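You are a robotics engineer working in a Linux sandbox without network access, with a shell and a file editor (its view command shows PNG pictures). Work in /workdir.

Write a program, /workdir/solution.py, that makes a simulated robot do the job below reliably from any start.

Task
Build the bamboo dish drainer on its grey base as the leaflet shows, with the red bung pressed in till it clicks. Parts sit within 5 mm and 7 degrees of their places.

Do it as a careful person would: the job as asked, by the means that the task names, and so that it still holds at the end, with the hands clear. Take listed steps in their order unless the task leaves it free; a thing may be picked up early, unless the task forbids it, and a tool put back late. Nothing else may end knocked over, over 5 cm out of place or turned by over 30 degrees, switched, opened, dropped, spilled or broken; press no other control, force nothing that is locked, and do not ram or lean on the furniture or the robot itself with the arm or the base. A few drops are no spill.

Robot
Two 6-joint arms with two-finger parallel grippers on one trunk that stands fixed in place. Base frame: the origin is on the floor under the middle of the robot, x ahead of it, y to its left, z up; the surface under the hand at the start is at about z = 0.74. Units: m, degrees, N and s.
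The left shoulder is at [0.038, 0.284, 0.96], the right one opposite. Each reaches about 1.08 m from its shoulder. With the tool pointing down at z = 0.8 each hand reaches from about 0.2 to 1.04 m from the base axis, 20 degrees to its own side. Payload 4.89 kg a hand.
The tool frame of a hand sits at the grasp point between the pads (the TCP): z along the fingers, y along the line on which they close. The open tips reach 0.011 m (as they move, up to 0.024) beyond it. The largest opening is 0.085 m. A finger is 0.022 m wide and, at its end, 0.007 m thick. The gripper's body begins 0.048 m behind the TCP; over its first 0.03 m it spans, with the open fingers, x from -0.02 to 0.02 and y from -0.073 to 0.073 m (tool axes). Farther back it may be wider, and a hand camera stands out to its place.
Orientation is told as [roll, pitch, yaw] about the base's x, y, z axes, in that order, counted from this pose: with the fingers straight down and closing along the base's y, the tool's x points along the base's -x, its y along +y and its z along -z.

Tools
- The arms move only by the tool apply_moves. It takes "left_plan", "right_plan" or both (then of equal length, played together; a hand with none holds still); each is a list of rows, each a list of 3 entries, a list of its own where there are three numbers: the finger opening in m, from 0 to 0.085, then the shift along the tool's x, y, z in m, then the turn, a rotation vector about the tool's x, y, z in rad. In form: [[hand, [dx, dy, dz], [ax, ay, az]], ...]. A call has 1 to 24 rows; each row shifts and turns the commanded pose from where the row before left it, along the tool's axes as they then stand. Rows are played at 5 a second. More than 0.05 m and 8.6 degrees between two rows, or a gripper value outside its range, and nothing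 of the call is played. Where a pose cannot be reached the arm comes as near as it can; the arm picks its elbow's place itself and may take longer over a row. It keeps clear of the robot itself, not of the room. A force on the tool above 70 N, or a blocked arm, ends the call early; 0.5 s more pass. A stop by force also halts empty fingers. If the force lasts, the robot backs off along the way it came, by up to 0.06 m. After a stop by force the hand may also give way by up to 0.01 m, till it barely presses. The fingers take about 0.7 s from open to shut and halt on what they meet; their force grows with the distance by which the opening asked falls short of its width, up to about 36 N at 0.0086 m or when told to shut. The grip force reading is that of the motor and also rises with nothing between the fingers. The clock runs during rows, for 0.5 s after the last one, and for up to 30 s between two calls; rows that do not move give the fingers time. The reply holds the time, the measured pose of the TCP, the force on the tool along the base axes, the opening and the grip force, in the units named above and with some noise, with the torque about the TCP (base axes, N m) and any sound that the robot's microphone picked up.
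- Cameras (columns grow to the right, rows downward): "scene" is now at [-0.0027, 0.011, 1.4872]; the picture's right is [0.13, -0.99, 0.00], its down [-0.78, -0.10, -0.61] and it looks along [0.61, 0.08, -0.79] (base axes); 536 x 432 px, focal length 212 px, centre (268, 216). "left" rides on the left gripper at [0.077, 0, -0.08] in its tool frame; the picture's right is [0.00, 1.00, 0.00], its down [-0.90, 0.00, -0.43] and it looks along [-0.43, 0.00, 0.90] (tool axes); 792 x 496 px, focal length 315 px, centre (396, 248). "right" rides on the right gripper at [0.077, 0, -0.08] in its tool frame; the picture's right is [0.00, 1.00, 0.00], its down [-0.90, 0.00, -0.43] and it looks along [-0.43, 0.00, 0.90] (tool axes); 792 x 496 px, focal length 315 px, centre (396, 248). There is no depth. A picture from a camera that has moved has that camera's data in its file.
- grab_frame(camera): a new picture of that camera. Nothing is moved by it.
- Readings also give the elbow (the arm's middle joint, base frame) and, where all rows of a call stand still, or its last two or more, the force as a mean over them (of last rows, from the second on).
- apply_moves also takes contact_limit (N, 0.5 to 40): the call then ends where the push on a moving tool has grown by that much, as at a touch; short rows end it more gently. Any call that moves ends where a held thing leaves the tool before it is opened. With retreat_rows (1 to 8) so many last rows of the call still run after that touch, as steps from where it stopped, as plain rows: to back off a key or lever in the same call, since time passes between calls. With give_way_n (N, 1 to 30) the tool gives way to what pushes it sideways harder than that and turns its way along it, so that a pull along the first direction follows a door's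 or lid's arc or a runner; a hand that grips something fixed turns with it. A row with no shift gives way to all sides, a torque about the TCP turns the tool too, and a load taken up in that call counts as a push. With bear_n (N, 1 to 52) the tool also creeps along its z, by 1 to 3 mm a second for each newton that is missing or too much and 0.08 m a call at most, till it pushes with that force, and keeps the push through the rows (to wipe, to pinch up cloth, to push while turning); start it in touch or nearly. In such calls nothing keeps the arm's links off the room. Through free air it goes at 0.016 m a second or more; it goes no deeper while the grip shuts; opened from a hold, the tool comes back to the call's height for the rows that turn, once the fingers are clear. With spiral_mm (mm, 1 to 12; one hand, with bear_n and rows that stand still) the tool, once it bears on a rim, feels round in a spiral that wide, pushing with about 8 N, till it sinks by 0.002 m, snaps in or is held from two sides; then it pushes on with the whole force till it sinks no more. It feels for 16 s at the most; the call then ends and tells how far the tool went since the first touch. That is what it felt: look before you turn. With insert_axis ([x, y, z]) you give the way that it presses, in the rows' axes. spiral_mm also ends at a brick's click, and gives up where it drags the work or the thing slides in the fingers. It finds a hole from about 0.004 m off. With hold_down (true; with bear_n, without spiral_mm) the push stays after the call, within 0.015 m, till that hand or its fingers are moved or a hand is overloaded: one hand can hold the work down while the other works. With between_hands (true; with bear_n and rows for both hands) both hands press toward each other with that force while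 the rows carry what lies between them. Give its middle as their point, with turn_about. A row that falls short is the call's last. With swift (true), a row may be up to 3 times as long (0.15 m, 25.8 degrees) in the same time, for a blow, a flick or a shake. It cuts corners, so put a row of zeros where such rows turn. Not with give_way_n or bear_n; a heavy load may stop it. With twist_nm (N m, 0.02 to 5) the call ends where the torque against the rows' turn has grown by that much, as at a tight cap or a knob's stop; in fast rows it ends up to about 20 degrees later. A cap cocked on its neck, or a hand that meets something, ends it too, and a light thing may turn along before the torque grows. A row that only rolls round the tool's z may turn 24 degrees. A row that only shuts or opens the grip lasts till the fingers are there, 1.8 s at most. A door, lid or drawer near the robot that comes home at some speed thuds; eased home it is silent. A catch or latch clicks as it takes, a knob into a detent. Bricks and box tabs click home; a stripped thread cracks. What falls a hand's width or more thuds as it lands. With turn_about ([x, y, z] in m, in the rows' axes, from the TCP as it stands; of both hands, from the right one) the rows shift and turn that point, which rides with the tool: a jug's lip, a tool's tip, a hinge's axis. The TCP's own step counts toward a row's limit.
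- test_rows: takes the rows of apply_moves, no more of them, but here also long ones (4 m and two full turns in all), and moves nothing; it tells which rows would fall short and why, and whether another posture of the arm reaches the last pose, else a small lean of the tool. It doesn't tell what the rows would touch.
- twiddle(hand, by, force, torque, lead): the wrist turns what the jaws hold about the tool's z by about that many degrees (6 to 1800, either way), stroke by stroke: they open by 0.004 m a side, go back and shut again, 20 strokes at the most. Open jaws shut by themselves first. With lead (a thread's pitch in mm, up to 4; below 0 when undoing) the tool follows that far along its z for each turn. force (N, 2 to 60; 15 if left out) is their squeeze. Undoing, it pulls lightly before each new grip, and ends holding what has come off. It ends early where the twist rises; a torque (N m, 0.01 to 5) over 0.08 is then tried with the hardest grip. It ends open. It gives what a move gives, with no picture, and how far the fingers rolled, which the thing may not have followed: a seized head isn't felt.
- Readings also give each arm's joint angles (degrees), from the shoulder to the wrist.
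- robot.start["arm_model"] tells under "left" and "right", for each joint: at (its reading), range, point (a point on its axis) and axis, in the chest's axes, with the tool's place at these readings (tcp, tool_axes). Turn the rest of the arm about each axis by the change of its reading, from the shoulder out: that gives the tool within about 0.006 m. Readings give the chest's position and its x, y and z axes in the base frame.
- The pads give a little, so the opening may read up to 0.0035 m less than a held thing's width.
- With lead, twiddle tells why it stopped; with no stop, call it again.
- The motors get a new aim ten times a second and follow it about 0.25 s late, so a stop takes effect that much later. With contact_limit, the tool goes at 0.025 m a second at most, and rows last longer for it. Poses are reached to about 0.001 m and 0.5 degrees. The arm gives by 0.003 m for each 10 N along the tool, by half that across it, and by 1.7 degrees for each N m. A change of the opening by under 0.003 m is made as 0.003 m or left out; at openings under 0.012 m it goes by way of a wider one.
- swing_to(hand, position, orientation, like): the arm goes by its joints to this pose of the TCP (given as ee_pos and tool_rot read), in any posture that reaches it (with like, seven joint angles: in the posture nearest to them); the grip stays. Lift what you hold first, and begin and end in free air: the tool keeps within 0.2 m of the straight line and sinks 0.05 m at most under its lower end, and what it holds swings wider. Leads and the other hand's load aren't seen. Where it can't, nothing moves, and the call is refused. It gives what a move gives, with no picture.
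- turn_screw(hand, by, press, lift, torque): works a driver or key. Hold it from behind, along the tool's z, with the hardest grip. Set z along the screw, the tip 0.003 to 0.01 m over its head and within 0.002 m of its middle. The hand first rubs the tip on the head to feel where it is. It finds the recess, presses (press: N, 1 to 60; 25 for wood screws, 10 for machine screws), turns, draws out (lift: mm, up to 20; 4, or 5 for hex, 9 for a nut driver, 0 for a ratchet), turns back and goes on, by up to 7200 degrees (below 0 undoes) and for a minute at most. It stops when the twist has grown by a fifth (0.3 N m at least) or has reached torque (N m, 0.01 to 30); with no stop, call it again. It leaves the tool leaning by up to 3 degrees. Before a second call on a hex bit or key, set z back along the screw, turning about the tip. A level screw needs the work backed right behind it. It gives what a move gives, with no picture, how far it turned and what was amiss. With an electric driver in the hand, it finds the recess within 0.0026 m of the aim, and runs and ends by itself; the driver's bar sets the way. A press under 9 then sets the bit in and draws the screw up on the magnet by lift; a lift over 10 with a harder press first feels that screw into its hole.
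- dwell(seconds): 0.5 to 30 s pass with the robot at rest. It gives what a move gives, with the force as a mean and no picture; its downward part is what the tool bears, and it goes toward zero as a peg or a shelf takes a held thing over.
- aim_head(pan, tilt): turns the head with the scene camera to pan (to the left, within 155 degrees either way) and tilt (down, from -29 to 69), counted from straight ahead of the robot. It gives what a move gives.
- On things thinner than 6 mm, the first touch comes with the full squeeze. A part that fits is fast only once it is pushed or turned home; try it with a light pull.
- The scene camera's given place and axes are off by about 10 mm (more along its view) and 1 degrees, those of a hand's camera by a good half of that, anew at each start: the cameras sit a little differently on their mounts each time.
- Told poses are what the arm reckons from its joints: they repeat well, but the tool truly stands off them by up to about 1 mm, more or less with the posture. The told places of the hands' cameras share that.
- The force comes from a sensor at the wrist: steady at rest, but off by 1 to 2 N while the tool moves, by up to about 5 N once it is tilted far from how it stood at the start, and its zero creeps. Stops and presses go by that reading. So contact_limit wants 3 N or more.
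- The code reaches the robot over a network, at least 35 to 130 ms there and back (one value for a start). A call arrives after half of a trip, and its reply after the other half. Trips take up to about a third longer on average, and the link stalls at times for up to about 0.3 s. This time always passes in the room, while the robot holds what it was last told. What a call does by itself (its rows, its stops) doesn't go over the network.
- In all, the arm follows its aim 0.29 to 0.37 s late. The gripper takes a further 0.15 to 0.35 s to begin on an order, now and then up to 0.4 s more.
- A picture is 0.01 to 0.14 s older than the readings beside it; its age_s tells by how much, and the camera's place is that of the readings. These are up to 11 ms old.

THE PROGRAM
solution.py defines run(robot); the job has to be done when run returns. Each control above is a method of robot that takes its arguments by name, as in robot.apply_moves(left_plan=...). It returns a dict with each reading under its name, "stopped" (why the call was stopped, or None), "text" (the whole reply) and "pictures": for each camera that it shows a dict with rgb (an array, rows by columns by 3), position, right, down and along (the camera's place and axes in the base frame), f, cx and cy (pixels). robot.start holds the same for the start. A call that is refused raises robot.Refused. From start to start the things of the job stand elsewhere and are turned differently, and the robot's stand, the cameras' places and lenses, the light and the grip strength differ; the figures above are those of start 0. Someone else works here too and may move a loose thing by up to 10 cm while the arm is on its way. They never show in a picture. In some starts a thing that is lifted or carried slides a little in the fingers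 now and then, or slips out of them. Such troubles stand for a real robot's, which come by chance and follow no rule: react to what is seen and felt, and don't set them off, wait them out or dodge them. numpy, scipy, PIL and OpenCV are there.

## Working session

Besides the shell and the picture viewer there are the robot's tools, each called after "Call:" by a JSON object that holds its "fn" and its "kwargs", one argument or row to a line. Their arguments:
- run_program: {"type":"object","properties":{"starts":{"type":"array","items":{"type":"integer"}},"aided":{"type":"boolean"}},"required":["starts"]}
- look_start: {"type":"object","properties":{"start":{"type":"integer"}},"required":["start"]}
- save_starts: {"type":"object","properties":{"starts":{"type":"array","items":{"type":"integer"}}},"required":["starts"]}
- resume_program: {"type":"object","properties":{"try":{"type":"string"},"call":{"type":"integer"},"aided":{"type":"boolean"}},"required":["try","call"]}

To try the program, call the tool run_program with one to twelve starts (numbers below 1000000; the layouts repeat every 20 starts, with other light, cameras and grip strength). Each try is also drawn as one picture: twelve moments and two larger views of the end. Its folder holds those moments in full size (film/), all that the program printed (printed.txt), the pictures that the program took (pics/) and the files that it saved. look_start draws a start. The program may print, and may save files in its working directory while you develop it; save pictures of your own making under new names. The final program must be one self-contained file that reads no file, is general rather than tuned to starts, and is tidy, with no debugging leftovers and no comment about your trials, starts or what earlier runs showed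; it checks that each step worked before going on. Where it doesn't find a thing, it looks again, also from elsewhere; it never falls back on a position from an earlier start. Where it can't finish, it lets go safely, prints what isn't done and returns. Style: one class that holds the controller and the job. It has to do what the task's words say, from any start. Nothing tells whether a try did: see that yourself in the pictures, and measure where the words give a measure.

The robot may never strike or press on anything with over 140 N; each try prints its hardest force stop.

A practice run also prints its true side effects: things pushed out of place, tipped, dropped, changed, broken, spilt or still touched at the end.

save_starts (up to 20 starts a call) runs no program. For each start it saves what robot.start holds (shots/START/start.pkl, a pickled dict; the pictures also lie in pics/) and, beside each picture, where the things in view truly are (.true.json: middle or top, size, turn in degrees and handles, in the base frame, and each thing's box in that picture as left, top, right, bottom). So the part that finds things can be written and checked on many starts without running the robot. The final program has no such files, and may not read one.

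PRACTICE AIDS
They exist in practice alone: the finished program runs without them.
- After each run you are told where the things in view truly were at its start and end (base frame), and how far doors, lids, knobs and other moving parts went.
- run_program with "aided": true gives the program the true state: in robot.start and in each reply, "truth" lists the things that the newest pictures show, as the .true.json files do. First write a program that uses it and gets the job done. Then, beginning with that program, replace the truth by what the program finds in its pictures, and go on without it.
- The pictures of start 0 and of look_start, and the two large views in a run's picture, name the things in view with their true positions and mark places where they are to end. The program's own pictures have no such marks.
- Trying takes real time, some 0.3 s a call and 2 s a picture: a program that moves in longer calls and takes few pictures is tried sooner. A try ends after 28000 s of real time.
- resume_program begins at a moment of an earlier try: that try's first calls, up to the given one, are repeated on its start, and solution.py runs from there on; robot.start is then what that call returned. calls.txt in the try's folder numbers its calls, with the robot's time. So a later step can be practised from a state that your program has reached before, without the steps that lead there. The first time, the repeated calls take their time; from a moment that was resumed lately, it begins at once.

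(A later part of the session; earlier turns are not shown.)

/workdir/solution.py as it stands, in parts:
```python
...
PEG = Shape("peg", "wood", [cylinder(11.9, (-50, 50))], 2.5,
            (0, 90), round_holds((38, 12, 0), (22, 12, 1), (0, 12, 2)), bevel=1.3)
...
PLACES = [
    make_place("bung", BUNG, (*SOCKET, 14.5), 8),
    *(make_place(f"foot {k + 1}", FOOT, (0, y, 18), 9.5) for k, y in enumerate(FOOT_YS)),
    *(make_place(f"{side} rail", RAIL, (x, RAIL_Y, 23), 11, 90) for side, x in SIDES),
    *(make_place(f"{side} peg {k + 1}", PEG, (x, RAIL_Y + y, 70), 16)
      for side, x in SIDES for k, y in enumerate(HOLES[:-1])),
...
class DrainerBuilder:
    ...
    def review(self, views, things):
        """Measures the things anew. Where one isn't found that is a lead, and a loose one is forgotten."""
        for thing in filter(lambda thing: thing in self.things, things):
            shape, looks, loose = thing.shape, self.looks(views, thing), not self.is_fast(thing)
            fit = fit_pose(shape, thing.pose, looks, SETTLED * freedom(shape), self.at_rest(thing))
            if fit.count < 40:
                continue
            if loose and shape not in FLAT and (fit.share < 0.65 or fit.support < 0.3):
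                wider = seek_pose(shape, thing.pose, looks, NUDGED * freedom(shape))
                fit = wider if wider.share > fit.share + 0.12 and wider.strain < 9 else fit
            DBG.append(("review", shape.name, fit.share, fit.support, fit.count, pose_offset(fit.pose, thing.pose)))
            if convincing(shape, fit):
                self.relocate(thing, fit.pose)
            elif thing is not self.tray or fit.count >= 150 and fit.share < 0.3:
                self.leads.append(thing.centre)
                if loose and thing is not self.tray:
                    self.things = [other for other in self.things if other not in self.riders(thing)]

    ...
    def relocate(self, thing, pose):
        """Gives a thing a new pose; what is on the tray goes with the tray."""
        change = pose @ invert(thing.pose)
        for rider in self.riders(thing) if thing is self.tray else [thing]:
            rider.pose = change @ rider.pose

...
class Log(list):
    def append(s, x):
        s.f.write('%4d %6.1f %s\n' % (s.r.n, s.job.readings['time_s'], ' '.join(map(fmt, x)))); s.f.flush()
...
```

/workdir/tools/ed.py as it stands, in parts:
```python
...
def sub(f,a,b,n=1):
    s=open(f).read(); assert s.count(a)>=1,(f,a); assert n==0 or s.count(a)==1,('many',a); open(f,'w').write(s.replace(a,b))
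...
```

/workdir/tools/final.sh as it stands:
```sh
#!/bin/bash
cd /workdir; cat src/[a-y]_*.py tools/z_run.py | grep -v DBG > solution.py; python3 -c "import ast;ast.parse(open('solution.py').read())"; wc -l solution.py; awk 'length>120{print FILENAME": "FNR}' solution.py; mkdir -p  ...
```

```bash
cd /workdir && cat src/c_hand.py src/d_sight.py
```

```text
# ---------------------------------------------------------------- hands and arms

class PadShape:
    """The edges of the two finger pads that stand out in the picture of their own camera."""

    def __init__(self, gap):
        tip, found = tip_reach(gap), []
        for sign in (-1, 1):
            inner, grey, outer = (sign * (gap / 2 + d * MM) for d in (0, 1.38, 6.53))
            near, top = 11 * MM, tip - 37.5 * MM
            for start, end, bright, count in (
                    ((-near, inner, top + 2 * MM), (-near, inner, tip - 5 * MM), -sign * EY, 24),
                    ((-7 * MM, inner, tip), (7 * MM, inner, tip), EZ, 16),
                    ((near, grey, top + 2 * MM), (near, grey, tip - 6 * MM), sign * EY, 24),
                    ((near, outer, top + 4 * MM), (near, outer, tip - 12 * MM), -sign * EY, 18),
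                    ((near, grey + sign * MM, top), (near, outer - sign * MM, top), EZ, 8)):
                line = np.linspace(start, end, count)
                ones = np.ones((count, 1))
                found.append((line, ones * unit(line[1] - line[0]), ones * bright, np.ones(count, int)))
        self.lines = tuple(np.concatenate(column) for column in zip(*found))

    def outline(self, eye, up):
        return self.lines


def tip_reach(gap):
    """How far the finger tips reach beyond the TCP at this opening."""
    return np.sqrt(0.0575 ** 2 - (gap / 2 - 0.0057) ** 2) - 0.033


def hand_boxes(gap):
    """The gripper with its camera as (pose, half size) boxes in the tool frame."""
    tip, half = tip_reach(gap) / MM, gap / 2 / MM
    swing = np.arcsin((half - 5.7) / 57.5) - np.arcsin(37 / 57.5)
    elbow = np.array([30.6, -83.7]) + turn(-swing * EZ)[:2, :2] @ (32.5, -6.0)
    boxes = []

    def add(x, y, z):
        solid = box(x, y, z)
        boxes.append((make_pose(pos=solid.centre), solid.half))

    def link(start, end, width, thickness, sign):
        start, end = (np.array([0, sign * p[0], p[1]]) * MM for p in (start, end))
        size = np.array([width, thickness, np.linalg.norm(end - start) / MM + thickness]) * MM / 2
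        way = end - start
        boxes.append((make_pose(turn(np.arctan2(-way[1], way[2]) * EX), (start + end) / 2), size))

    for sign in (-1, 1):
        add((-11, 11), sign * np.array([half, half + 7.5]), (tip - 37.5, tip))
        add((-8, 8), sign * np.array([half + 7.5, half + 13.2]), (tip - 42, tip - 6.5))
        knuckle, heel = (half + 7.5, tip - 44), (half + 25.5, tip - 51)
        link(knuckle, (13.2, -80), 39, 12, sign)
        link(knuckle, heel, 27, 11, sign)
        link(heel, elbow, 28, 12, sign)
        link(elbow, (30.6, -83.7), 14, 14, sign)
    add((-16, 16), (-27, 27), (-75, -48))
    add((-20, 20), (-42, 42), (-100, -70))
    for a, b in ((38, 16), (29, 29), (16, 38)):
        add((-a, a), (-b, b), (-200, -97))
    add((-57, -30), (-18, 18), (-132, -83))
    add((36, 68), (-8, 8), (-130, -102))
    add((61, 99), (-18, 18), (-121, -82))
    return boxes


class Hull:
    """Boxes in the tool frame, for telling how much room there is around them."""

    def __init__(self, boxes):
        self.poses, self.halves = np.array([b[0] for b in boxes]), np.array([b[1] for b in boxes])
        self.corners = np.vstack([carry_points(pose, CORNERS * half) for pose, half in boxes])
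        self.low, self.high = self.corners.min(0) - AMPLE_ROOM, self.corners.max(0) + AMPLE_ROOM

    def room(self, tool, points):
        local = carry_points(invert(tool), points)
        local = local[((local > self.low) & (local < self.high)).all(1)]
        beyond = abs((local - self.poses[:, None, :3, 3]) @ self.poses[:, :3, :3]) - self.halves[:, None]
        return np.sqrt(np.square(np.maximum(beyond, 0)).sum(2).min(initial=AMPLE_ROOM ** 2))


@functools.lru_cache(maxsize=None)
def hand_hull(gap):
    return Hull(hand_boxes(gap))


BALL_RADII = np.array([60, 75, 70, 80, 60, 60, 60, 60]) * MM


def arm_posture(hand, tools):
    """For tool poses: the arm's span, bearing and wrist roll, whether it is possible, and balls that cover it."""
    side = 1 if hand == "left" else -1
    shoulder = np.array([0.06, 0.42 * side, 0.96])
    x, z = tools[..., :3, 0], tools[..., :3, 2]
    wrist = tools[..., :3, 3] - 0.2422 * z
    dx, dy, _ = np.moveaxis(wrist - shoulder, -1, 0)
    bearing = np.arctan2(dy, dx) + side * np.arcsin(np.minimum(0.134 / np.hypot(dx, dy), 1))
    across = np.stack([-np.sin(bearing), np.cos(bearing), 0 * bearing], -1)
    outward = unit(np.cross(z, across))
    bend = wrist - 0.1 * outward
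    hinge = bend + 0.127 * side * across
    span = np.linalg.norm(hinge - shoulder, axis=-1)
    roll = np.arctan2(dot(np.cross(outward, x), z), -dot(outward, x))
    fold = np.arccos(np.clip((span ** 2 + 0.392 ** 2 - 0.425 ** 2) / (2 * 0.392 * span), -1, 1))[..., None]
    back = unit(shoulder - hinge)
    forearm = np.cos(fold) * back + np.sin(fold) * np.cross(across, back)
    along = (hinge + length * forearm for length in (0, 0.08, 0.16, 0.27, 0.392))
    balls = np.stack([wrist, bend, (bend + hinge) / 2, *along], -2)
    possible = ((span > 0.2) & (span < 0.805) & (np.hypot(dx, dy) > 0.225)
                & (abs(roll) < 168 * DEG) & (abs(dot(z, across)) < 0.93))
    return SimpleNamespace(span=span, bearing=bearing, roll=roll, possible=possible, balls=balls)


@functools.lru_cache(maxsize=None)
def parked_arm(hand):
    """Points all around a parked hand and its arm."""
    tool = make_pose(TOOL_DOWN, PARKED[hand])
    centres = carry_points(tool, [(0, 0, -0.04), (0, 0, -0.11), (0, 0, -0.18), (0.05, 0, -0.1)])
    centres = np.vstack([centres, arm_posture(hand, tool).balls])
    return (centres[:, None] + 0.095 * unit(RANDOM.normal(size=(200, 3)))).reshape(-1, 3)


def sweep(hand, start, end):
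    """Poses from start to end that lean and roll evenly, the way round that the wrist can go."""
    leans, yaws = [], []
    for tool in (start, end):
        lean = turn_between(-EZ, tool[:3, 2])
        posture = arm_posture(hand, tool)
        near = posture.bearing + posture.roll
        leans.append(turn_vector(lean))
        yaws.append(near + wrap(heading(lean.T @ tool[:3, :3] @ TOOL_DOWN) - near))
    way = end[:3, 3] - start[:3, 3]
    count = max(np.linalg.norm(way) / 0.04, (np.linalg.norm(leans[1] - leans[0]) + abs(yaws[1] - yaws[0])) / 0.13)
    shares = np.linspace(0, 1, int(count) + 2)[:, None]
    rots = turn(leans[0] + shares * (leans[1] - leans[0])) @ turn((yaws[0] + shares * (yaws[1] - yaws[0])) * EZ)
    return make_pose(rots @ TOOL_DOWN, start[:3, 3] + shares * way)


def way_out(tool):
    """The most upward direction in which the fingers slide along what is between them."""
    return unit(EZ - tool[:3, 1] * tool[2, 1])


@functools.lru_cache(maxsize=None)
def grips(shape):
    """The ways to grip a shape: the tool's pose in its frame, the width, and how awkward it is.

    A firm grip is one to set the part in with.
    """
    pad_spots = [(0, 11, 0), (0, 6, 0.7), (0, 3.5, 2)]
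    pad_spots += [(s * aside, *rest) for aside, *rest in ((5, 6, 1), (3.5, 4, 1.8), (7.6, 3.4, 2.5)) for s in (-1, 1)]
    found = []
    for roll, yaw, point, width, cost in shape.holds:
        pitches = range(-165, 181, 15) if shape.is_round or yaw else (0, -20, 20, -35, 35)
        for pitch, (aside, bite, poor) in itertools.product(pitches, pad_spots):
            rot = turn(yaw * DEG * EZ) @ turn(roll * DEG * EX) @ TOOL_DOWN @ turn(pitch * DEG * EY)
            pos = np.multiply(point, MM) + rot @ (aside * MM, 0, bite * MM - tip_reach(width * MM))
            firm = cost < 3 and (poor < 2.5 or shape in (PEG, POST)) and abs(pitch) <= (30 if shape is BUNG else 60)
            found.append(SimpleNamespace(tool=make_pose(rot, pos), width=width * MM, firm=firm,
                                         cost=cost + poor + min(max(pitch, 0) / 15, 2)))
    hulls = [hand_hull(round(grip.width + 0.002, 4)) for grip in found]
    return [grip for grip, hull in zip(found, hulls) if hull.room(grip.tool, shape.skin(0.002)) > 0.6 * MM]


def firm_grips(shape):
    return [grip for grip in grips(shape) if grip.firm]


# ---------------------------------------------------------------- pictures

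def camera_pose(picture):
    axes = np.transpose([picture[key] for key in ("right", "down", "along")])
    return make_pose(Rotation.from_matrix(axes).as_matrix(), picture["position"])


def disc(size):
    return cv2.getStructuringElement(cv2.MORPH_ELLIPSE, (size, size))


def hidden(eye, points, boxes, margin=1.2 * MM):
    """Which points lie behind one of the (pose, half size) boxes."""
    if not boxes or not len(points):
        return np.zeros(len(points), bool)
    poses, half = np.array([b[0] for b in boxes]), np.array([b[1] for b in boxes]) + margin
    start = np.einsum("mji,mj->mi", poses[:, :3, :3], eye - poses[:, :3, 3])
    outside = (abs(start) > half).any(1)
    rays = (points - eye) @ poses[outside, :3, :3] + 1e-12
    near, far = ((s * half - start)[outside, None] / rays for s in (-1, 1))
    enter, leave = np.minimum(near, far).max(2), np.maximum(near, far).min(2)
    return ((enter < leave) & (enter < 1) & (enter > 0)).any(0)


class View:
    """A picture, with the pose and the opening of the hand that took it, if one did."""

    def __init__(self, picture, mount, tool=np.eye(4), gap=None):
        self.rgb = cv2.GaussianBlur(picture["rgb"].astype(np.float32), (0, 0), 0.6)
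        self.focal, self.centre = picture["f"], np.array([picture["cx"], picture["cy"]]) - 0.5
        self.mount, self.tool, self.gap = mount, tool, gap
        self.hand_boxes = [] if gap is None else [(tool @ pose, half) for pose, half in hand_boxes(gap)]

    @property
    def camera(self):
        return self.tool @ self.mount

    def project(self, points):
        local = carry_points(invert(self.camera), points)
        return local[..., :2] / np.maximum(local[..., 2:], 1e-3) * self.focal + self.centre

    def within(self, pixels, margin=0):
        size = np.array(self.rgb.shape[1::-1]) - 1
        return ((pixels >= margin) & (pixels <= size - margin)).all(-1)

    def sample(self, image, poses, points):
        """For each pose, the values of a picture-sized image where the points show; zero outside it."""
        relative = (invert(self.camera) @ poses).astype(np.float32)
        x, y, z = (relative[:, k, :3] @ np.float32(points).T + relative[:, k, 3:] for k in range(3))
        scale = np.float32(self.focal) / np.maximum(z, 1e-3)
        column, row = np.float32(self.centre)
        return cv2.remap(image, x * scale + column, y * scale + row, cv2.INTER_LINEAR)

    def over_area(self, bench):
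        """Which pixels look onto the working stretch of the bench."""
        camera = invert(bench) @ self.camera
        pixels = np.dstack(np.meshgrid(*map(np.arange, self.rgb.shape[1::-1])))
        rays = (pixels - self.centre) / self.focal @ camera[:3, :2].T + camera[:3, 2]
        spots = camera[:2, 3] + rays[..., :2] * camera[2, 3] / np.maximum(-rays[..., 2:], 1e-6)
        low, high = np.transpose([AREA_X, AREA_Y])
        return ((spots > low) & (spots < high)).all(2)

    def colours(self, middle, bench):
        """For each colour an image of votes from -1 to 1, judged against the white bench around middle."""
        grid = np.mgrid[-0.2:0.2:30j, -0.25:0.25:40j, 0:0:1j].reshape(3, -1).T + (*middle[:2], BENCH_HEIGHT)
        top = self.sample(self.rgb, np.eye(4)[None], grid)[0][self.within(self.project(grid))]
        white = np.median(top[top.min(1) >= np.percentile(top.min(1), 65)], 0) if len(top) else 200
        logs = np.log(self.rgb / white + 0.04)
        red, blue, level = logs[..., 0] - logs[..., 1], logs[..., 2] - logs[..., 1], logs.mean(2)
        green, warm = (red < -0.13) & (blue < -0.04), (red - blue > 0.35) & (red > 0.04)
        dotted = cv2.morphologyEx(level, cv2.MORPH_BLACKHAT, disc(7)) > 0.08
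        steel = (~green & ~warm & (dotted | (level < -0.6) | (level > 0.2))).astype(np.uint8)
        inside = self.over_area(bench)
        steel = cv2.morphologyEx(cv2.morphologyEx(steel, cv2.MORPH_CLOSE, disc(13)), cv2.MORPH_OPEN, disc(7)) * inside
        for contour in cv2.findContours(steel, cv2.RETR_EXTERNAL, cv2.CHAIN_APPROX_SIMPLE)[0]:
            if max(cv2.boundingRect(contour)[2:]) < 160:
                cv2.fillConvexPoly(steel, cv2.convexHull(contour), 1)
        grey = ~green & (cv2.blur(blue - red, (3, 3)) - 0.15 * level > 0.065)
        votes = {"green": 2.0 * green + warm - 1, "grey": 2.0 * grey + (warm & ~grey) - 1, "steel": 2.0 * steel - 1,
                 "red": 2.0 * (red > 0.65) - 1, "wood": 2.0 * (warm & (red <= 0.65)) - 1}
        return {colour: image * inside if colour in ("wood", "steel") else image for colour, image in votes.items()}

    def masked(self, votes, boxes):
        """The votes with none where the hand or one of the boxes shows."""
        image = votes.astype(np.float32)
        for pose, half in self.hand_boxes + boxes:
            corners = carry_points(pose, CORNERS * (half + MM))
            if carry_points(invert(self.camera), corners)[:, 2].min() > 0.01:
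                cv2.fillConvexPoly(image, cv2.convexHull(self.project(corners).round().astype(np.int32)), 0)
        return image

    def slopes(self):
        """How brightness and warmth change along the rows and down the columns."""
        rgb = cv2.GaussianBlur(self.rgb, (0, 0), 1.0)
        level, warmth = rgb.mean(2), rgb[..., 0] - rgb[..., 1:].mean(2)
        scale = cv2.blur(level, (9, 9)) + 40
        return np.dstack([np.gradient(image, axis=axis) / scale for image in (level, warmth) for axis in (1, 0)])

    def find_edges(self, pixels, normals, cue, reach):
        """Looks along each normal for an edge: how far off it lies, and how strong it is."""
        offsets = np.arange(-2 * round(2 * reach + 2), 2 * round(2 * reach + 2) + 1) / 2
        along = normals[:, None, ::-1] * (1, -1)
        grid = (pixels[:, None] + normals[:, None] * offsets[:, None]).astype(np.float32)
        profile = sum(cv2.remap(self.rgb, grid + np.float32(s * along), None, cv2.INTER_LINEAR,
                                borderMode=cv2.BORDER_REPLICATE) for s in (-1, 0, 1)) / 3
        level = profile.mean(2)
        warmth = profile[..., 0] - profile[..., 1:].mean(2)
        scale = level.mean(1, keepdims=True) + 40
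        change = np.linalg.norm(profile[:, 2:] - profile[:, :-2], axis=2) / np.sqrt(3) / scale
        brighter, warmer = ((v[:, 2:] - v[:, :-2]) / scale for v in (level, warmth))
        strength = edge_strength(cue[:, None], change, brighter, warmer)
        peak = (strength[:, 1:-1] >= strength[:, :-2]) & (strength[:, 1:-1] > strength[:, 2:])
        merit = np.sqrt(np.maximum(strength[:, 1:-1], 0)) * peak * np.exp(-0.5 * (offsets[2:-2] / reach) ** 2)
        rows, best = np.arange(len(pixels)), merit.argmax(1)
        before, top, after = (strength[rows, best + k] for k in range(3))
        offset = offsets[best + 2] + np.clip(0.25 * (before - after) / (before - 2 * top + after - 1e-9), -0.3, 0.3)
        return offset, np.where(merit[rows, best] > 0, top, 0)


def edge_strength(cue, change, brighter, warmer):
    return np.where(cue == 2, 0.5 * change + warmer, np.where(cue == 1, brighter, change))


class Sighting:
    """The edges of one shape in one view; the shape's pose is given in the frame of carrier."""

    def __init__(self, shape, pose, view, boxes=(), carrier=np.eye(4)):
        self.view, self.carrier = view, carrier
        place = carrier @ pose
        points, along, side, cue = shape.outline(carry_points(invert(place), view.camera[:3, 3]), place[2, :3])
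        world = carry_points(place, points)
        pixels = view.project(world)
        way = view.project(carry_points(place, points + 0.1 * MM * along)) - pixels
        normals = unit(way)[:, ::-1] * (1, -1)
        toward = view.project(carry_points(place, points + 0.1 * MM * side)) - pixels
        normals *= np.where(dot(normals, toward) < 0, -1, 1)[:, None]
        keep = view.within(pixels, 6) & ~hidden(view.camera[:3, 3], world, boxes)
        self.points, self.normals, self.cue = points[keep], normals[keep], cue[keep]

    def match(self, poses):
        """For each of many poses, the sum of how well the picture shows an edge at some of the points."""
        some = slice(None, None, len(self.points) // 200 + 1)
        if not len(self.points):
            return np.zeros(len(poses))
        slopes = self.view.sample(self.view.slopes, self.carrier @ poses, self.points[some])
        x, y = np.float32(self.normals[some]).T
        brighter, warmer = (slopes[..., k] * x + slopes[..., k + 1] * y for k in (0, 2))
        strength = edge_strength(self.cue[some], np.sqrt(brighter ** 2 + 0.25 * warmer ** 2), brighter, warmer)
        return np.tanh(strength / 0.05).sum(1) * some.step

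    def measure(self, pose, reach):
        """Per edge point: its miss in pixels, a weight, and the miss's slopes by shape and camera twist."""
        if not len(self.points):
            return np.zeros(0), np.zeros(0), np.zeros((0, 6)), np.zeros((0, 6))
        relative = invert(self.view.camera) @ self.carrier @ pose
        local = carry_points(relative, self.points)
        flat = local[:, :2] / local[:, 2:]
        miss, strength = self.view.find_edges(flat * self.view.focal + self.view.centre, self.normals, self.cue, reach)
        slope = np.c_[self.normals, -dot(self.normals, flat)] * self.view.focal / local[:, 2:]
        own = slope @ relative[:3, :3]
        weight = np.clip((strength - 0.008) / 0.04, 0, 1)
        return miss, weight, np.c_[own, np.cross(self.points, own)], -np.c_[slope, np.cross(local, slope)]


def robust(miss, weight, reach):
    """Weights of edge points; neighbours share their errors, so each counts for little."""
    return 0.5 * weight / (1 + (miss / (0.4 * reach)) ** 2)


def fit_pose(shape, pose, looks, spread, expected=None):
    """Moves a shape onto its edges in the looks, each (view, boxes that may hide it, carrier).

    spread tells how far it may be from the expected pose, along and about the carrier's axes.
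    Returns the pose, the number of edge points, the share of them that were met, a proof from both,
    and the support: that share among the points that pin the pose down in its least confirmed direction.
    """
    expected = pose if expected is None else expected
    stiffness = np.diag(1 / np.square(spread))
    for step, reach in enumerate((4, 3, 2, 1.5, 1.5)):
        if step in (0, 2):
            sightings = [Sighting(shape, pose, *look) for look in looks]
        miss, weight, slopes, _ = (np.concatenate(c) for c in zip(*(s.measure(pose, reach) for s in sightings)))
        axes = np.kron(np.eye(2), pose[:3, :3])
        weighted = slopes.T * robust(miss, weight, reach)
        twist = np.linalg.solve(weighted @ slopes + axes.T @ stiffness @ axes,
                                weighted @ miss - axes.T @ stiffness @ pose_offset(pose, expected))
        pose = pose @ twist_pose(twist)
    met = (abs(miss - slopes @ twist) < 1.0) * np.minimum(2 * weight, 1)
    support = eigvalsh(*(slopes.T * w @ slopes + 4 * axes.T @ stiffness @ axes for w in (met, 1))).min()
    return SimpleNamespace(pose=pose, count=len(met), share=met.sum() / max(len(met), 1), proof=(met - 0.6).sum(),
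                           support=support, strain=np.square(pose_offset(pose, expected) / spread).sum())


def convincing(shape, fit):
    """Whether a fit shows that the shape is there.

    Wood stands out best, so most is asked of it, and yet more of a rail, which also fits when one hole off.
    """
    if shape.colour != "wood":
        return fit.share > 0.45
    return fit.share > 0.58 and fit.support > (1.4 - fit.share if shape is RAIL else 0.22)


def look_alikes(shape):
    """The moves after which a shape looks much the same: a bar's rolls, and a rail's shifts by one hole."""
    rolls = [make_pose(turn(k * 90 * DEG * EX)) for k in range(4 if shape in (FOOT, RAIL) else 1)]
    return rolls + [make_pose(pos=sign * (HOLES[0] - HOLES[1]) * MM * EX) for sign in (-1, 1) if shape is RAIL]


def climb(score, pose, spread, count):
    """Tries random poses ever closer around the best so far; returns that pose and its score."""
    for shrink in (1, 0.5, 0.25, 0.1):
        twists = RANDOM.normal(size=(count if shrink == 1 else count // 4, 6)) * spread * shrink
        twists[0] = 0
        poses = nudged(pose, twists)
        scores = score(poses)
        pose = poses[scores.argmax()]
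    return pose, scores.max()


def seek_pose(shape, pose, looks, spread, count=2000):
    """Like fit_pose, for a shape that may be many pixels off."""
    sightings = [Sighting(shape, pose, *look) for look in looks]
    start = climb(lambda poses: sum(s.match(poses) for s in sightings), pose, spread, count)[0]
    return max((fit_pose(shape, p, looks, spread, pose) for p in (pose, start)), key=lambda fit: fit.share)


def guess_poses(shape, ballots, region, count):
    """The likeliest resting poses of a shape over the points region, from (view, votes) pairs."""

    def likeness(poses, points):
        votes = np.array([view.sample(image, poses, points) for view, image in ballots])
        seen = abs(votes).sum(0)
        return (np.maximum(1.5 * votes.sum(0) - 0.5 * seen, -seen) / np.maximum(seen, min(2, len(ballots)))).mean(1)

    guesses = []
    for rest in shape.rests:
        inner, outer = shape.probes(rest)

        def score(poses):
            return likeness(poses, inner) - 0.5 * likeness(poses, outer)

        centres = region + shape.on_ground(rest)[:3, 3]
        core = inner @ rest.T
        core[:, :2] *= 0.8 * min(core[:, :2].std(0)) / max(core[:, :2].std(0))
        merit = likeness(make_pose(pos=centres), core[:20])
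        centres = centres[np.argsort(-merit)[:min(700, (merit > 0.2).sum())]]
        yaws = [0.0] if shape.is_round and abs(rest[2, 2]) > 0.99 else np.arange(0, np.pi, 10 * DEG)
        if not len(centres):
            continue
        poses = make_pose(turn(np.outer(yaws, EZ))[:, None] @ rest, centres).reshape(-1, 4, 4)
        scores = score(poses)
        for _ in range(count):
            if scores.max() < 0.3:
                break
            best = poses[scores.argmax()]
            guesses.append(climb(score, best, freedom(shape) * (4, 4, 2, 10, 10, 70) * MM, 600))
            alike = abs(poses[:, :3, :3] - best[:3, :3]).max((1, 2)) < 0.4
            apart = abs((poses[:, :3, 3] - best[:3, 3]) @ best[:3, :3]) / (0.4 * (shape.high - shape.low) + 0.004)
            scores[alike & (apart.max(1) < 1)] = -np.inf
    return sorted(guesses, key=lambda guess: -guess[1])


def calibrate(views, tray):
    """Tunes the views' camera mount in place, on the finger pads and the tray; returns the tray's pose."""
    mount, spread = views[0].mount, np.r_[0.02, 0.02, 0.003, 0.001, 0.001, 0.1, [0.005] * 3, [0.01] * 3]
    moved = np.zeros(len(spread))
    for reach in (6, 5, 4, 3, 2, 1.5, 3, 2, 1.5, 1.2):
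        normal, pull = np.diag(spread ** -2), -moved * spread ** -2
        for view in views:
            for shape, pose, look in ((TRAY, tray, (view, view.hand_boxes)),
                                      (PadShape(view.gap), np.eye(4), (view, (), view.tool))):
                miss, weight, by_shape, by_camera = Sighting(shape, pose, *look).measure(pose, reach)
                slopes = np.c_[by_shape * (shape is TRAY), by_camera]
                weighted = slopes.T * robust(miss, weight, reach)
                normal, pull = normal + weighted @ slopes, pull + weighted @ miss
        step = np.linalg.solve(normal, pull)
        moved, tray, mount[:] = moved + step, tray @ twist_pose(step[:6]), mount @ twist_pose(step[6:])
    return tray
```

```bash
cd /workdir && cat src/f_plan.py
```

```text
    # ------------------------------------------------------------ planning

    def occupant(self, place):
        """The thing that sits in a place, if any."""
        for thing in self.things:
            if thing.shape is place.shape:
                offset = pose_offset(thing.pose, thing.shape.aligned(self.tray.pose @ place.pose, thing.pose))
                rise = abs(offset[2]) + abs(thing.pose[2, 0]) * thing.shape.high[0]
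                if np.linalg.norm(offset[:3]) < 4.5 * MM and rise < 3 * MM and np.linalg.norm(offset[3:]) < 6 * DEG:
                    return thing
        return None

    def seat(self, place):
        """Where a part has to go to fit the notches or the hole that take it, as they stand now."""
        pose = self.tray.pose @ place.pose
        if place.shape not in JOINTS:
            return pose
        carrier, joints = JOINTS[place.shape]
        carriers = [self.occupant(other) for other in PLACES if other.shape is carrier]
        if not all(carriers):
            raise Mishap(f"a {carrier.name} is out of its place")
        points = np.vstack([carry_points(thing.pose, joints) for thing in carriers])
        points[:, 2] = pose[2, 3]
        across = abs((points - pose[:3, 3]) @ pose[:3, :3]) * (place.shape is not RAIL, 1, 0)
        points = points[across.max(1) < 0.012]
        way = unit(points[-1] - points[0]) if len(points) > 1 else pose[:3, 0]
        return make_pose(turn_between(pose[:3, 0], way * np.sign(way @ pose[:3, 0])) @ pose[:3, :3], points.mean(0))

    def stances(self, hand, poses, options):
        """For each grip of a thing in each pose: the tool's pose, and how awkward that is for the arm.

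        The cost is infinite where the arm can't take that pose or rise from it.
        """
        tools = np.reshape(poses, (-1, 4, 4)) @ np.array([grip.tool for grip in options])[:, None]
        costs = np.full(tools.shape[:2], np.inf)
        for grip, row, cost in zip(options, tools, costs):
            lean = angle_between(row[:, :3, 2], -EZ)
            lowest = (row[:, 2, :3] @ hand_hull(grip.width).corners.T).min(1) + row[:, 2, 3]
            keep = (lean < 68 * DEG) & (lowest > self.bench[2, 3] + MM)
            here, above = arm_posture(hand, row[keep]), arm_posture(hand, shifted(row[keep], 0.12 * EZ))
            room = self.arm_room(here.balls)
            strain = ((lean[keep] / (28 * DEG)) ** 2 + (here.roll / (130 * DEG)) ** 4
                      + np.maximum(above.span - 0.76, 0) / 0.02 + np.maximum(0.025 - room, 0) / 0.006)
            cost[keep] = np.where(here.possible & above.possible & (room > 0.006), strain, np.inf)
        for pose in self.shunned[hand]:
            costs += 10 * (abs(tools - pose)[..., :2, :] < (0.4, 0.4, 0.4, 0.04)).all((2, 3))
        return tools, costs + self.setbacks * RANDOM.random(costs.shape)

    def crowding(self, hand, tool, width, points):
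        """What it costs to stand so near other things, and the best opening there."""
        shut = self.hand_room(tool, hand_hull(width), points)
        best = np.inf, FULL_OPEN
        if shut < MM or self.arm_room(arm_posture(hand, tool).balls, points) < 0.006:
            return best
        for rank, margin in enumerate(MARGINS):
            opening = round(width + 2 * margin, 4)
            room = min(shut, self.hand_room(tool, hand_hull(opening), points))
            if room > MM and 0.7 * rank < best[0]:
                best = min(best, (0.7 * rank + 4 * max(1 - room / 0.007, 0) ** 2, opening))
        return best

    def plan(self, hand, thing, goals, options, goal_costs=0):
        """The easiest of the grips in options for bringing a thing to one of the goal poses, or None.

        Stances are checked for room only once they are the easiest ones left.
        """
        if thing.shape.is_round and thing is not self.held:
            thing.pose = thing.pose @ make_pose(turn(np.arctan2(thing.pose[2, 1], thing.pose[2, 0]) * EZ))
        starts = [thing.pose] if thing is self.held else thing.pose @ thing.shape.twins
        if thing is not self.held:
            options = list(itertools.compress(options, self.stances(hand, starts, options)[1].min(1) < np.inf))
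        if not options:
            return None
        points = self.obstacles(hand, thing)
        tools, costs = zip(*(self.stances(hand, poses, options) for poses in (starts, goals)))
        costs[0][:] = 0 if thing is self.held else costs[0] + [[grip.cost] for grip in options]
        costs[1][:] += goal_costs
        totals, openings, best = costs[0].min(1) + costs[1].min(1), {}, SimpleNamespace(cost=np.inf)
        while totals.min() < best.cost - len(openings) / 500 and len(openings) < 6000:
            row = totals.argmin()
            columns = [cost[row].argmin() for cost in costs]
            for end, column in enumerate(columns):
                if (end, row, column) not in openings and (end or thing is not self.held):
                    cost, openings[end, row, column] = self.crowding(
                        hand, tools[end][row, column], options[row].width, points)
                    costs[end][row, column] += cost
                    if cost == np.inf:
                        break
            totals[row] = costs[0][row].min() + costs[1][row].min()
            cost = costs[0][row, columns[0]] + costs[1][row, columns[1]]
            if cost < best.cost:
                best = SimpleNamespace(
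                    cost=cost, hand=hand, thing=thing, grip=options[row], twin=thing.shape.twins[columns[0]],
                    goal=goals[columns[1]], choice=columns[1], place=None,
                    openings=[openings.get((end, row, columns[end])) for end in (0, 1)])
        return best if best.cost < np.inf else None

    def easiest(self, things, goals, options, goal_costs=0):
        """The first plan for one of the things that is easy, or else the easiest, or None."""
        plans = []
        for thing in things:
            for hand in [self.hand] if self.held else self.hands_for(thing.centre):
                plan = self.plan(hand, thing, goals, options, goal_costs)
                if plan:
                    plan.cost += hand != self.hand
                    plans.append(plan)
                    if plan.cost < 2.5:
                        return plan
        return min(plans, key=lambda plan: plan.cost, default=None)

    def clearings(self, thing, rest):
        """Spots well away from all else where a thing could rest so, as poses on the ground, and their costs.

        The tray is only for the part that is due next. A rail can also be laid across the feet,
        with its notches beside them, which leaves room for a finger under it.
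        """
        shape, (x, y) = thing.shape, np.mgrid[AREA_X[0]:AREA_X[1]:42j, AREA_Y[0]:AREA_Y[1]:120j]
        grid = carry_points(self.bench, np.dstack([x, y, 0 * x]))
        spots = grid[1:-1, 1:-1].reshape(-1, 3)
        spots[:, 2] = self.level(spots)
        if not any(place.shape is shape for place in self.open_places()[:1]):
            spots = spots[~self.tray.bears(spots)]
        edges = [carry_points(t.pose, t.shape.edges[0]) if t.shape in FLAT else t.points()
                 for t in self.things if t is not thing]
        tree = cKDTree(np.vstack(edges + [grid[0], grid[-1], grid[:, 0], grid[:, -1]])[:, :2])
        footprint = np.linspace(shape.low, shape.high, 9) * (EZ if shape.is_round else EX) @ rest.T
        aside = spots[:, 1] - self.tray.centre[1]
        found = []
        for rot in COMPASS:
            room = tree.query((spots[:, None] + footprint @ rot.T)[..., :2])[0].min(1) - shape.high[1]
            cost = np.maximum(0.045 - room, 0) / 0.012 + 2 * abs(aside) + np.where(room < 0.008, np.inf, 0)
            for zone in (aside < -0.2, abs(aside) <= 0.2, aside > 0.2):
                spot = np.flatnonzero(zone)[cost[zone].argmin()]
                found.append((make_pose(rot, spots[spot]), cost[spot]))
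        if shape is RAIL and all(self.occupant(place) for place in PLACES if place.shape is FOOT):
            found += [(pose, 2) for pose in self.tray.pose @ ACROSS_FEET @ RAIL.twins]
        return map(np.array, zip(*found))

    def outlook(self, shape, poses):
        """How awkward it will be to set a part in from each of these poses."""
        place = next(place for place in self.open_places() + PLACES if place.shape is shape)
        options, best = firm_grips(shape), 20 * (1 + angle_between(poses[:, :3, 2], EZ))
        for hand in HANDS:
            taking = self.stances(hand, poses[:, None] @ shape.twins, options)[1].reshape(len(options), len(poses), -1)
            setting = self.stances(hand, self.tray.pose @ place.pose @ shape.twins, options)[1]
            best = np.minimum(best, (taking.min(2).T + setting.min(1) + [grip.cost for grip in options]).min(1))
        return best

    def plan_staging(self, thing, options):
        """A plan that puts a thing down so that it is as easy as can be to set in from there, or None."""
        shape, found = thing.shape, []
        for rest in shape.rests:
            standing = abs(rest[2, 2]) > 0.9
            grounds, costs = self.clearings(thing, rest)
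            resting = grounds @ shape.on_ground(rest)
            costs = costs + self.outlook(shape, resting) + 3 * (standing and shape in (PEG, POST))
            for (tilt, drop), flip in itertools.product(slacks(shape, standing), (0, np.pi)):
                pose = shifted(shape.on_ground(turn(tilt * DEG * shape.tipping_axis) @ rest), drop * MM * EZ)
                found.append((grounds @ pose @ make_pose(turn(flip * EZ)),
                              costs + (abs(tilt) / 12 + drop / 4) ** 2, resting, np.full(len(costs), drop)))
        goals, costs, resting, drops = (np.concatenate(column) for column in zip(*found))
        plan = self.easiest([thing], goals, options, costs)
        if plan:
            plan.resting, plan.touches = resting[plan.choice], drops[plan.choice] == 0
        return plan

    def loose_things(self):
        """The parts that aren't in a place, nearest first."""
        seated = [self.occupant(place) for place in PLACES]
        return sorted((t for t in self.things if t.shape not in FLAT and t not in seated), key=lambda t: t.centre[0])

    def candidates(self, shape):
        """The parts to choose from; any that lie about on the tray have to go first."""
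        loose = [thing for thing in self.loose_things() if thing.shape is shape]
        if not loose:
            raise Mishap(f"no {shape.name} is to be found")
        return [thing for thing in loose if self.tray.bears(thing.centre)] or loose

    def plan_making_room(self, thing):
        """A plan that puts aside a loose part that keeps the hand from a thing, or None."""
        others = [other for other in self.loose_things() if other is not thing]
        emptied = copy.copy(self)
        emptied.things = [known for known in self.things if known not in others]
        plan = emptied.plan_staging(thing, grips(thing.shape))
        if not plan:
            return None
        tool, hull = thing.pose @ plan.twin @ plan.grip.tool, hand_hull(plan.openings[0])
        others = [other for other in others if hull.room(tool, other.points()) < 5 * MM]
        others.sort(key=lambda other: np.linalg.norm(other.centre - thing.centre))
        return next(filter(None, (self.plan_staging(other, grips(other.shape)) for other in others)), None)

    def plan_filling(self, place):
        """A plan that sets a part into the place, or else one that brings a part nearer to that, or None."""
        shape, loose = place.shape, self.candidates(place.shape)
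        plan = self.easiest(loose, self.seat(place) @ shape.twins, firm_grips(shape))
        if plan:
            plan.place = place
            return plan
        stagings = (self.plan_staging(thing, grips(shape)) for thing in loose)
        return next(filter(None, stagings), None) or self.plan_making_room(loose[0])

    def plan_dragging(self, thing):
        """The hand, its pose and the direction for dragging a thing into the open under the shut fingers."""
        own = thing.points(0.002)
        top = own[np.linalg.norm((own - thing.centre)[:, :2], axis=1) < 0.008, 2].max(initial=thing.centre[2])
        spot = np.r_[thing.centre[:2], top + tip_reach(0)]
        for hand in self.hands_for(thing.centre):
            points, options = self.obstacles(hand, thing), []
            tree = cKDTree(points[points[:, 2] > own[:, 2].min() + 2 * MM])
            way = max(COMPASS @ EX, key=lambda way: sum(tree.query(own + d * way)[0].min() for d in STROKE))
            for ahead, rot in itertools.product(np.arange(9) * MM, COMPASS @ TOOL_DOWN):
                tools = make_pose(rot, spot + np.outer(ahead + STROKE, way))
                room = min(self.room(hand, tool, hand_hull(0), points) for tool in tools[::2])
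                if room > 0.7 * MM and arm_posture(hand, tools).possible.all():
                    options.append((min(room, 2 * MM) - ahead / 3, tools[0]))
            if options:
                return hand, max(options, key=lambda option: option[0])[1], way
        raise Mishap(f"there is no way to get at the {thing.shape.name}")

    def plan_riddance(self, place):
        """A plan that sets the held thing into the place, or else one that puts it down."""
        held = self.held
        options = [SimpleNamespace(tool=invert(held.pose), width=held.grip.width, cost=0)]
        if place and place.shape is held.shape and held.grip.firm:
            plan = self.easiest([held], self.seat(place) @ held.shape.twins, options)
            if plan:
                plan.place = place
                return plan
        plan = self.plan_staging(held, options)
        if not plan:
            raise Mishap(f"there is nowhere to put the {held.shape.name}")
        return plan
```

```bash
cd /workdir && cat src/g_work.py tools/z_run.py; cat tools/ed.py
```

```text
    # ------------------------------------------------------------ picking and placing

    def above(self, tool, thing):
        """The tool's pose, drawn back till the fingers are clear of the thing."""
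        rise = thing.points()[:, 2].max() - tool[2, 3] + 0.04
        return shifted(tool, np.clip(rise, 0.03, 0.12) * way_out(tool))

    def pick(self, plan):
        thing, grip = plan.thing, plan.grip
        self.use(plan.hand)
        self.openings[self.hand] = plan.openings[0]
        self.travel(self.above(thing.pose @ plan.twin @ grip.tool, thing))
        self.review([self.look()], [thing])
        if thing not in self.things:
            raise Mishap(f"the {thing.shape.name} is no longer where it was")
        tool = thing.pose @ plan.twin @ grip.tool
        self.glide([self.above(tool, thing), tool], contact_limit=6)
        self.set_opening(0)
        if not -3.5 * MM < self.gap - grip.width < 2.5 * MM:
            self.leads.append(thing.centre)
            self.set_opening(plan.openings[0])
            raise Mishap(f"the fingers have missed the {thing.shape.name}")
        self.things.remove(thing)
        miss = carry_points(invert(self.tool()), tool[:3, 3]) * (1, 0, 1)
        self.held, thing.grip, thing.pose = thing, grip, shifted(invert(grip.tool), miss)
        self.glide([shifted(self.aim, 0.02 * EZ)], contact_limit=15)

    def check_grip(self, view):
        """Measures how the held thing sits in the fingers. If it has slid, that is most likely downward."""
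        held, looks = self.held, [(view, view.hand_boxes, view.tool)]
        down = -way_out(view.tool) @ view.tool[:3, :3]
        fits = {slide: fit_pose(held.shape, shifted(held.pose, slide * down), looks, GRIPPED) for slide in SLIDES}
        fit = fits[max(fits, key=lambda slide: fits[slide].proof - 2 * fits[slide].strain - 3 * (slide != 0))]
        if fit.share < 0.8:
            swung = seek_pose(held.shape, held.pose, looks, SWUNG, 6000)
            fit = swung if swung.share > fit.share + 0.15 else fit
        DBG.append(("grip", held.shape.name, fit.share, fit.support, fit.count, pose_offset(fit.pose, held.pose)))
        if fit.share > 0.4:
            held.pose = fit.pose

    def tool_for(self, goal):
        """The pose of the tool, near its present one, that puts the held thing at the goal."""
        return self.held.shape.aligned(goal, self.aim @ self.held.pose) @ invert(self.held.pose)

    def press(self, seated, force, way=(), beyond=4 * MM):
        """Follows the way, then pushes straight down with about that force at most.

        Returns how far the tool stays above the pose seated.
        """
        start = way[-1] if way else self.aim
        drop = start[2, 3] - seated[2, 3] + beyond
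        stroke = [shifted(start, -share ** 1.5 * drop * EZ) for share in np.arange(1, 13) / 12]
        self.move([*way, *stroke], contact_limit=force)
        DBG.append(("press", force, pose_offset(self.tool(), seated), self.readings[self.hand + "_force"], self.readings.get("heard", ""), self.readings["stopped"]))
        return self.tool()[2, 3] - seated[2, 3]

    def tap_in(self, place, chances, doubt):
        """Presses the held part down where the way in is likeliest; tells whether it came to bear at home.

        chances, one for each of OFFSETS, fall around a miss and rise on the side to which a rim's
        chamfer pushes. The rim may be higher than thought by doubt. A round part that is half way in
        drops home, whereas such a bar has one end out.
        """
        seated, unloaded = self.tool_for(self.seat(place)), self.force
        offset = OFFSETS[(CATCH @ chances).argmax()]
        start = shifted(seated, offset + (place.depth + 2.5 * MM + doubt) * EZ)
        DBG.append(("aim", offset))
        height = self.press(seated, 7, [shifted(start, (self.aim - start)[2, 3] * EZ), start, start], LEEWAY)
        if HOME < height < place.depth + MM + doubt:
            height = self.press(seated, 10)
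        if place.shape is BUNG:
            if height < place.depth - 0.3 * MM + doubt and not self.clicked:
                height = self.press(seated, 32, beyond=0.011)
            if self.clicked or height < 0:
                print("The bung has clicked home." if self.clicked else "The bung is home, but no click was heard.")
                return True
        elif MM - LEEWAY < height < place.depth / 2:
            if height > HOME:
                height = self.press(seated, 16)
            if place.shape.is_round or height < HOME + doubt / 2:
                return True
        miss, push = (OFFSETS - (self.tool() - seated)[:3, 3])[:, :2], (self.force - unloaded)[:2]
        if np.linalg.norm(push) > 1.8 and height < place.depth + MM:
            chances *= np.exp(np.clip(miss @ unit(push) / (0.6 * MM), -2, 1))
        else:
            chances *= 1 - 0.8 * np.exp(-(np.linalg.norm(miss, axis=1) / (0.75 * MM)) ** 4)
        return False

    def line_up(self, place):
        """Measures the held part and its seat, and again from over the seat if that is further off than thought."""
        for _ in range(3):
            view = self.look()
            self.check_grip(view)
            carrier = JOINTS.get(place.shape, [TRAY])[0]
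            near = self.things_near(self.seat(place)[:3, 3], 0.11 if place.shape is RAIL else 0.03)
            self.review([view], [thing for thing in near if thing.shape is carrier])
            if self.leads:
                raise Mishap(f"things have moved around the place of the {place.name}")
            seated = self.tool_for(self.seat(place))
            offset = pose_offset(seated, view.tool)
            if np.linalg.norm(offset[:2]) < 3 * MM and np.linalg.norm(offset[3:]) < 2 * DEG:
                return
            self.glide([shifted(seated, max(-offset[2], place.depth + 0.015) * EZ)], rest=2, step=0.01)

    def set_in(self, plan):
        """Sets the held part into its place, measuring anew from another height after each miss."""
        place, chances = plan.place, 1 / (1 + dot(OFFSETS, OFFSETS) / (1.3 * MM) ** 2) ** 2
        self.travel(shifted(plan.goal @ invert(self.held.pose), (place.depth + HOVERS[0]) * EZ))
        for attempt, hover in enumerate(HOVERS[1:]):
            self.line_up(place)
            if self.tap_in(place, chances, attempt * 0.3 * MM):
                self.let_go(plan.openings[1], self.seat(place))
                if not self.occupant(place):
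                    raise Mishap(f"the {place.name} doesn't sit in its place")
                return
            rise = (self.tool_for(self.seat(place)) - self.aim)[2, 3] + place.depth + hover
            self.glide([shifted(self.aim, max(rise, 0.005) * EZ)], rest=2, step=0.006)
        self.leads.append(self.seat(place)[:3, 3])
        raise Mishap(f"the {place.name} doesn't go in")

    def set_down(self, plan):
        """Puts the held thing down at a clearing."""
        self.travel(shifted(plan.goal @ invert(self.held.pose), 0.025 * EZ))
        self.check_grip(self.look())
        tool = self.tool_for(plan.goal)
        self.press(tool, 3, [shifted(tool, 0.006 * EZ)], beyond=4 * MM if plan.touches else MM)
        self.let_go(plan.openings[1], plan.resting)
        if self.tray.bears(plan.resting[:3, 3]):
            self.leads.append(self.tray.centre)

    def drag_clear(self, thing):
        """Drags or rolls a thing that is too hemmed in to be gripped."""
        self.leads.append(thing.centre)
        hand, tool, way = self.plan_dragging(thing)
        DBG.append(("drag", thing.shape.name, hand, thing.pose, tool, way))
        self.use(hand)
        self.openings[hand] = 0
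        self.travel(shifted(tool, 0.025 * EZ))
        if not -3.5 * MM < self.press(tool, 3, [shifted(tool, 0.006 * EZ)]) < 1.5 * MM:
            raise Mishap(f"the fingers haven't come down on the {thing.shape.name}")
        pressed = shifted(self.aim, -1.5 * MM * EZ)
        self.move([pressed, shifted(pressed, STROKE[-1] * way)], step=0.003, contact_limit=20)
        DBG.append(("dragged", self.readings[self.hand + "_force"], self.readings["stopped"]))
        self.back_off()

    def let_go(self, opening, expected):
        """Opens the fingers, draws the hand back and looks where the thing has come to rest."""
        thing, self.held = self.held, None
        thing.pose = thing.shape.aligned(expected, self.tool() @ thing.pose)
        self.things.append(thing)
        if self.aim[2, 3] < self.tool()[2, 3] - 2 * MM:
            self.move([self.tool()])
        self.set_opening(opening)
        self.glide([self.above(self.aim, thing)], rest=2, step=0.012)
        self.review([self.look()], [thing])

    # ------------------------------------------------------------ the whole job

    def fill(self, place, anew):
        """Takes one step toward filling a place. A held thing is put down if it isn't for there, or if anew."""
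        plan = self.plan_riddance(None if anew else place) if self.held else self.plan_filling(place)
        if not plan:
            return self.drag_clear(self.candidates(place.shape)[0])
        DBG.append(("plan", plan))
        if not self.held:
            self.pick(plan)
        (self.set_in if plan.place else self.set_down)(plan)

    def back_off(self):
        """Draws the hand back from where something went amiss: upward, or else toward its parking place."""
        with contextlib.suppress(*self.troubles):
            for way in (way_out(self.aim), unit(PARKED[self.hand] - self.aim[:3, 3])):
                if not self.move([shifted(self.aim, 0.05 * way)], rest=2, step=0.012):
                    break
            if self.held:
                self.check_grip(self.look())

    def attempt(self, step, *arguments):
        """Takes a step and tells whether it worked; if not, it says why and backs off."""
        try:
            step(*arguments)
        except self.troubles as mishap:
            print("Trouble:", mishap)
            DBG.append(("TROUBLE", str(mishap)))
            self.back_off()
            return False
        return True

    def open_places(self):
        return [place for place in PLACES if not self.occupant(place)]

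    def assemble(self):
        """Fills the places in their order, till a last look finds them all filled or one has had all its tries."""
        tries, worked = collections.Counter(), False
        while max(tries.values(), default=0) < MOST_TRIES:
            if self.leads or not worked:
                self.find_everything()
            place = next(iter(self.open_places()), None)
            name = place.name if place else "last look"
            self.setbacks = min(tries[name], 5)
            if not self.setbacks:
                self.shunned.clear()
            tries[name] += 1
            if place:
                worked = self.attempt(self.fill, place, tries[name] % 3 == 0)
            else:
                worked = self.attempt(self.survey, self.tray.centre, 0.4)
                if worked and not self.open_places():
                    return

    def lower_and_open(self):
        """Lets the held thing go on whatever is right below it."""
        self.move([shifted(self.aim, (self.bench - self.aim)[2, 3] * EZ)], contact_limit=4)
        if self.held:
            self.let_go(self.gap + 0.008, self.tool() @ self.held.pose)

    def withdraw(self):
        """Puts down what is still held, and takes both hands clear."""
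        if self.held:
            self.attempt(self.fill, None, True)
        if self.held:
            self.attempt(self.lower_and_open)
        for hand in (self.hand, OTHER[self.hand]):
            self.hand = hand
            self.attempt(self.park)

    def build(self):
        while self.setbacks < 4:
            if self.attempt(self.find_tray) and self.attempt(self.calibrate_arms):
                self.assemble()
                break
            self.setbacks += 1
        self.withdraw()
        undone = ", ".join(place.name for place in self.open_places())
        print(f"Not in place: {undone}." if undone else "The drainer is built.")


def run(robot):
    DrainerBuilder(robot).build()
A,B,C,D,E,F,G=['/workdir/src/'+x for x in ('a_core.py','b_things.py','c_hand.py','d_sight.py','e_job.py','f_plan.py','g_work.py')]
def sub(f,a,b,n=1):
    s=open(f).read(); assert s.count(a)>=1,(f,a); assert n==0 or s.count(a)==1,('many',a); open(f,'w').write(s.replace(a,b))
def between(f,a,b,new):
    s=open(f).read(); i=s.index(a); j=s.index(b,i) if b else len(s); open(f,'w').write(s[:i]+new+s[j:])
```

```bash
cd /workdir && cat > /tmp/e.py <<'EOF'
exec(open('/workdir/tools/ed.py').read())
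sub(E,'''        """Measures the things anew. Where one isn't found that is a lead, and a loose one is forgotten."""
''','''        """Measures the things anew. Where one isn't found that is a lead, and a loose one is forgotten.

        A seated peg has wood behind it, so less of its outline is asked for.
        """
''')
sub(E,'''                self.relocate(thing, fit.pose)
            elif thing is not self.tray or fit.count >= 150 and fit.share < 0.3:
''','''                self.relocate(thing, fit.pose)
            elif shape is PEG and fit.share > 0.42 and thing in map(self.occupant, PLACES):
                continue
            elif thing is not self.tray or fit.count >= 150 and fit.share < 0.3:
''')
EOF
python3 /tmp/e.py && tools/final.sh && grep -n "DBG\|pickle\|open(\|truth\|import" solution.py | head -30; python3 - <<'EOF'
import ast,re
src=open('/workdir/solution.py').read()
t=ast.parse(src)
# unused top-level names and methods
names=[]
for n in ast.walk(t):
    if isinstance(n,(ast.FunctionDef,ast.ClassDef)): names.append(n.name)
for n in t.body:
    if isinstance(n,ast.Assign):
        for x in n.targets:
            for y in ast.walk(x):
                if isinstance(y,ast.Name): names.append(y.id)
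for nm in names:
    if len(re.findall(r'\b'+nm+r'\b',src))<2: print('unused',nm)
EOF
python3 -m pyflakes solution.py 2>&1 | head
```

```text
1774 solution.py
8:import collections
9:import contextlib
10:import copy
11:import functools
12:import itertools
13:from types import SimpleNamespace
15:import cv2
16:import numpy as np
17:from scipy.linalg import eigvalsh
18:from scipy.spatial import cKDTree
19:from scipy.spatial.transform import Rotation
1746:    def lower_and_open(self):
unused run
python3.13: No module named pyflakes
```

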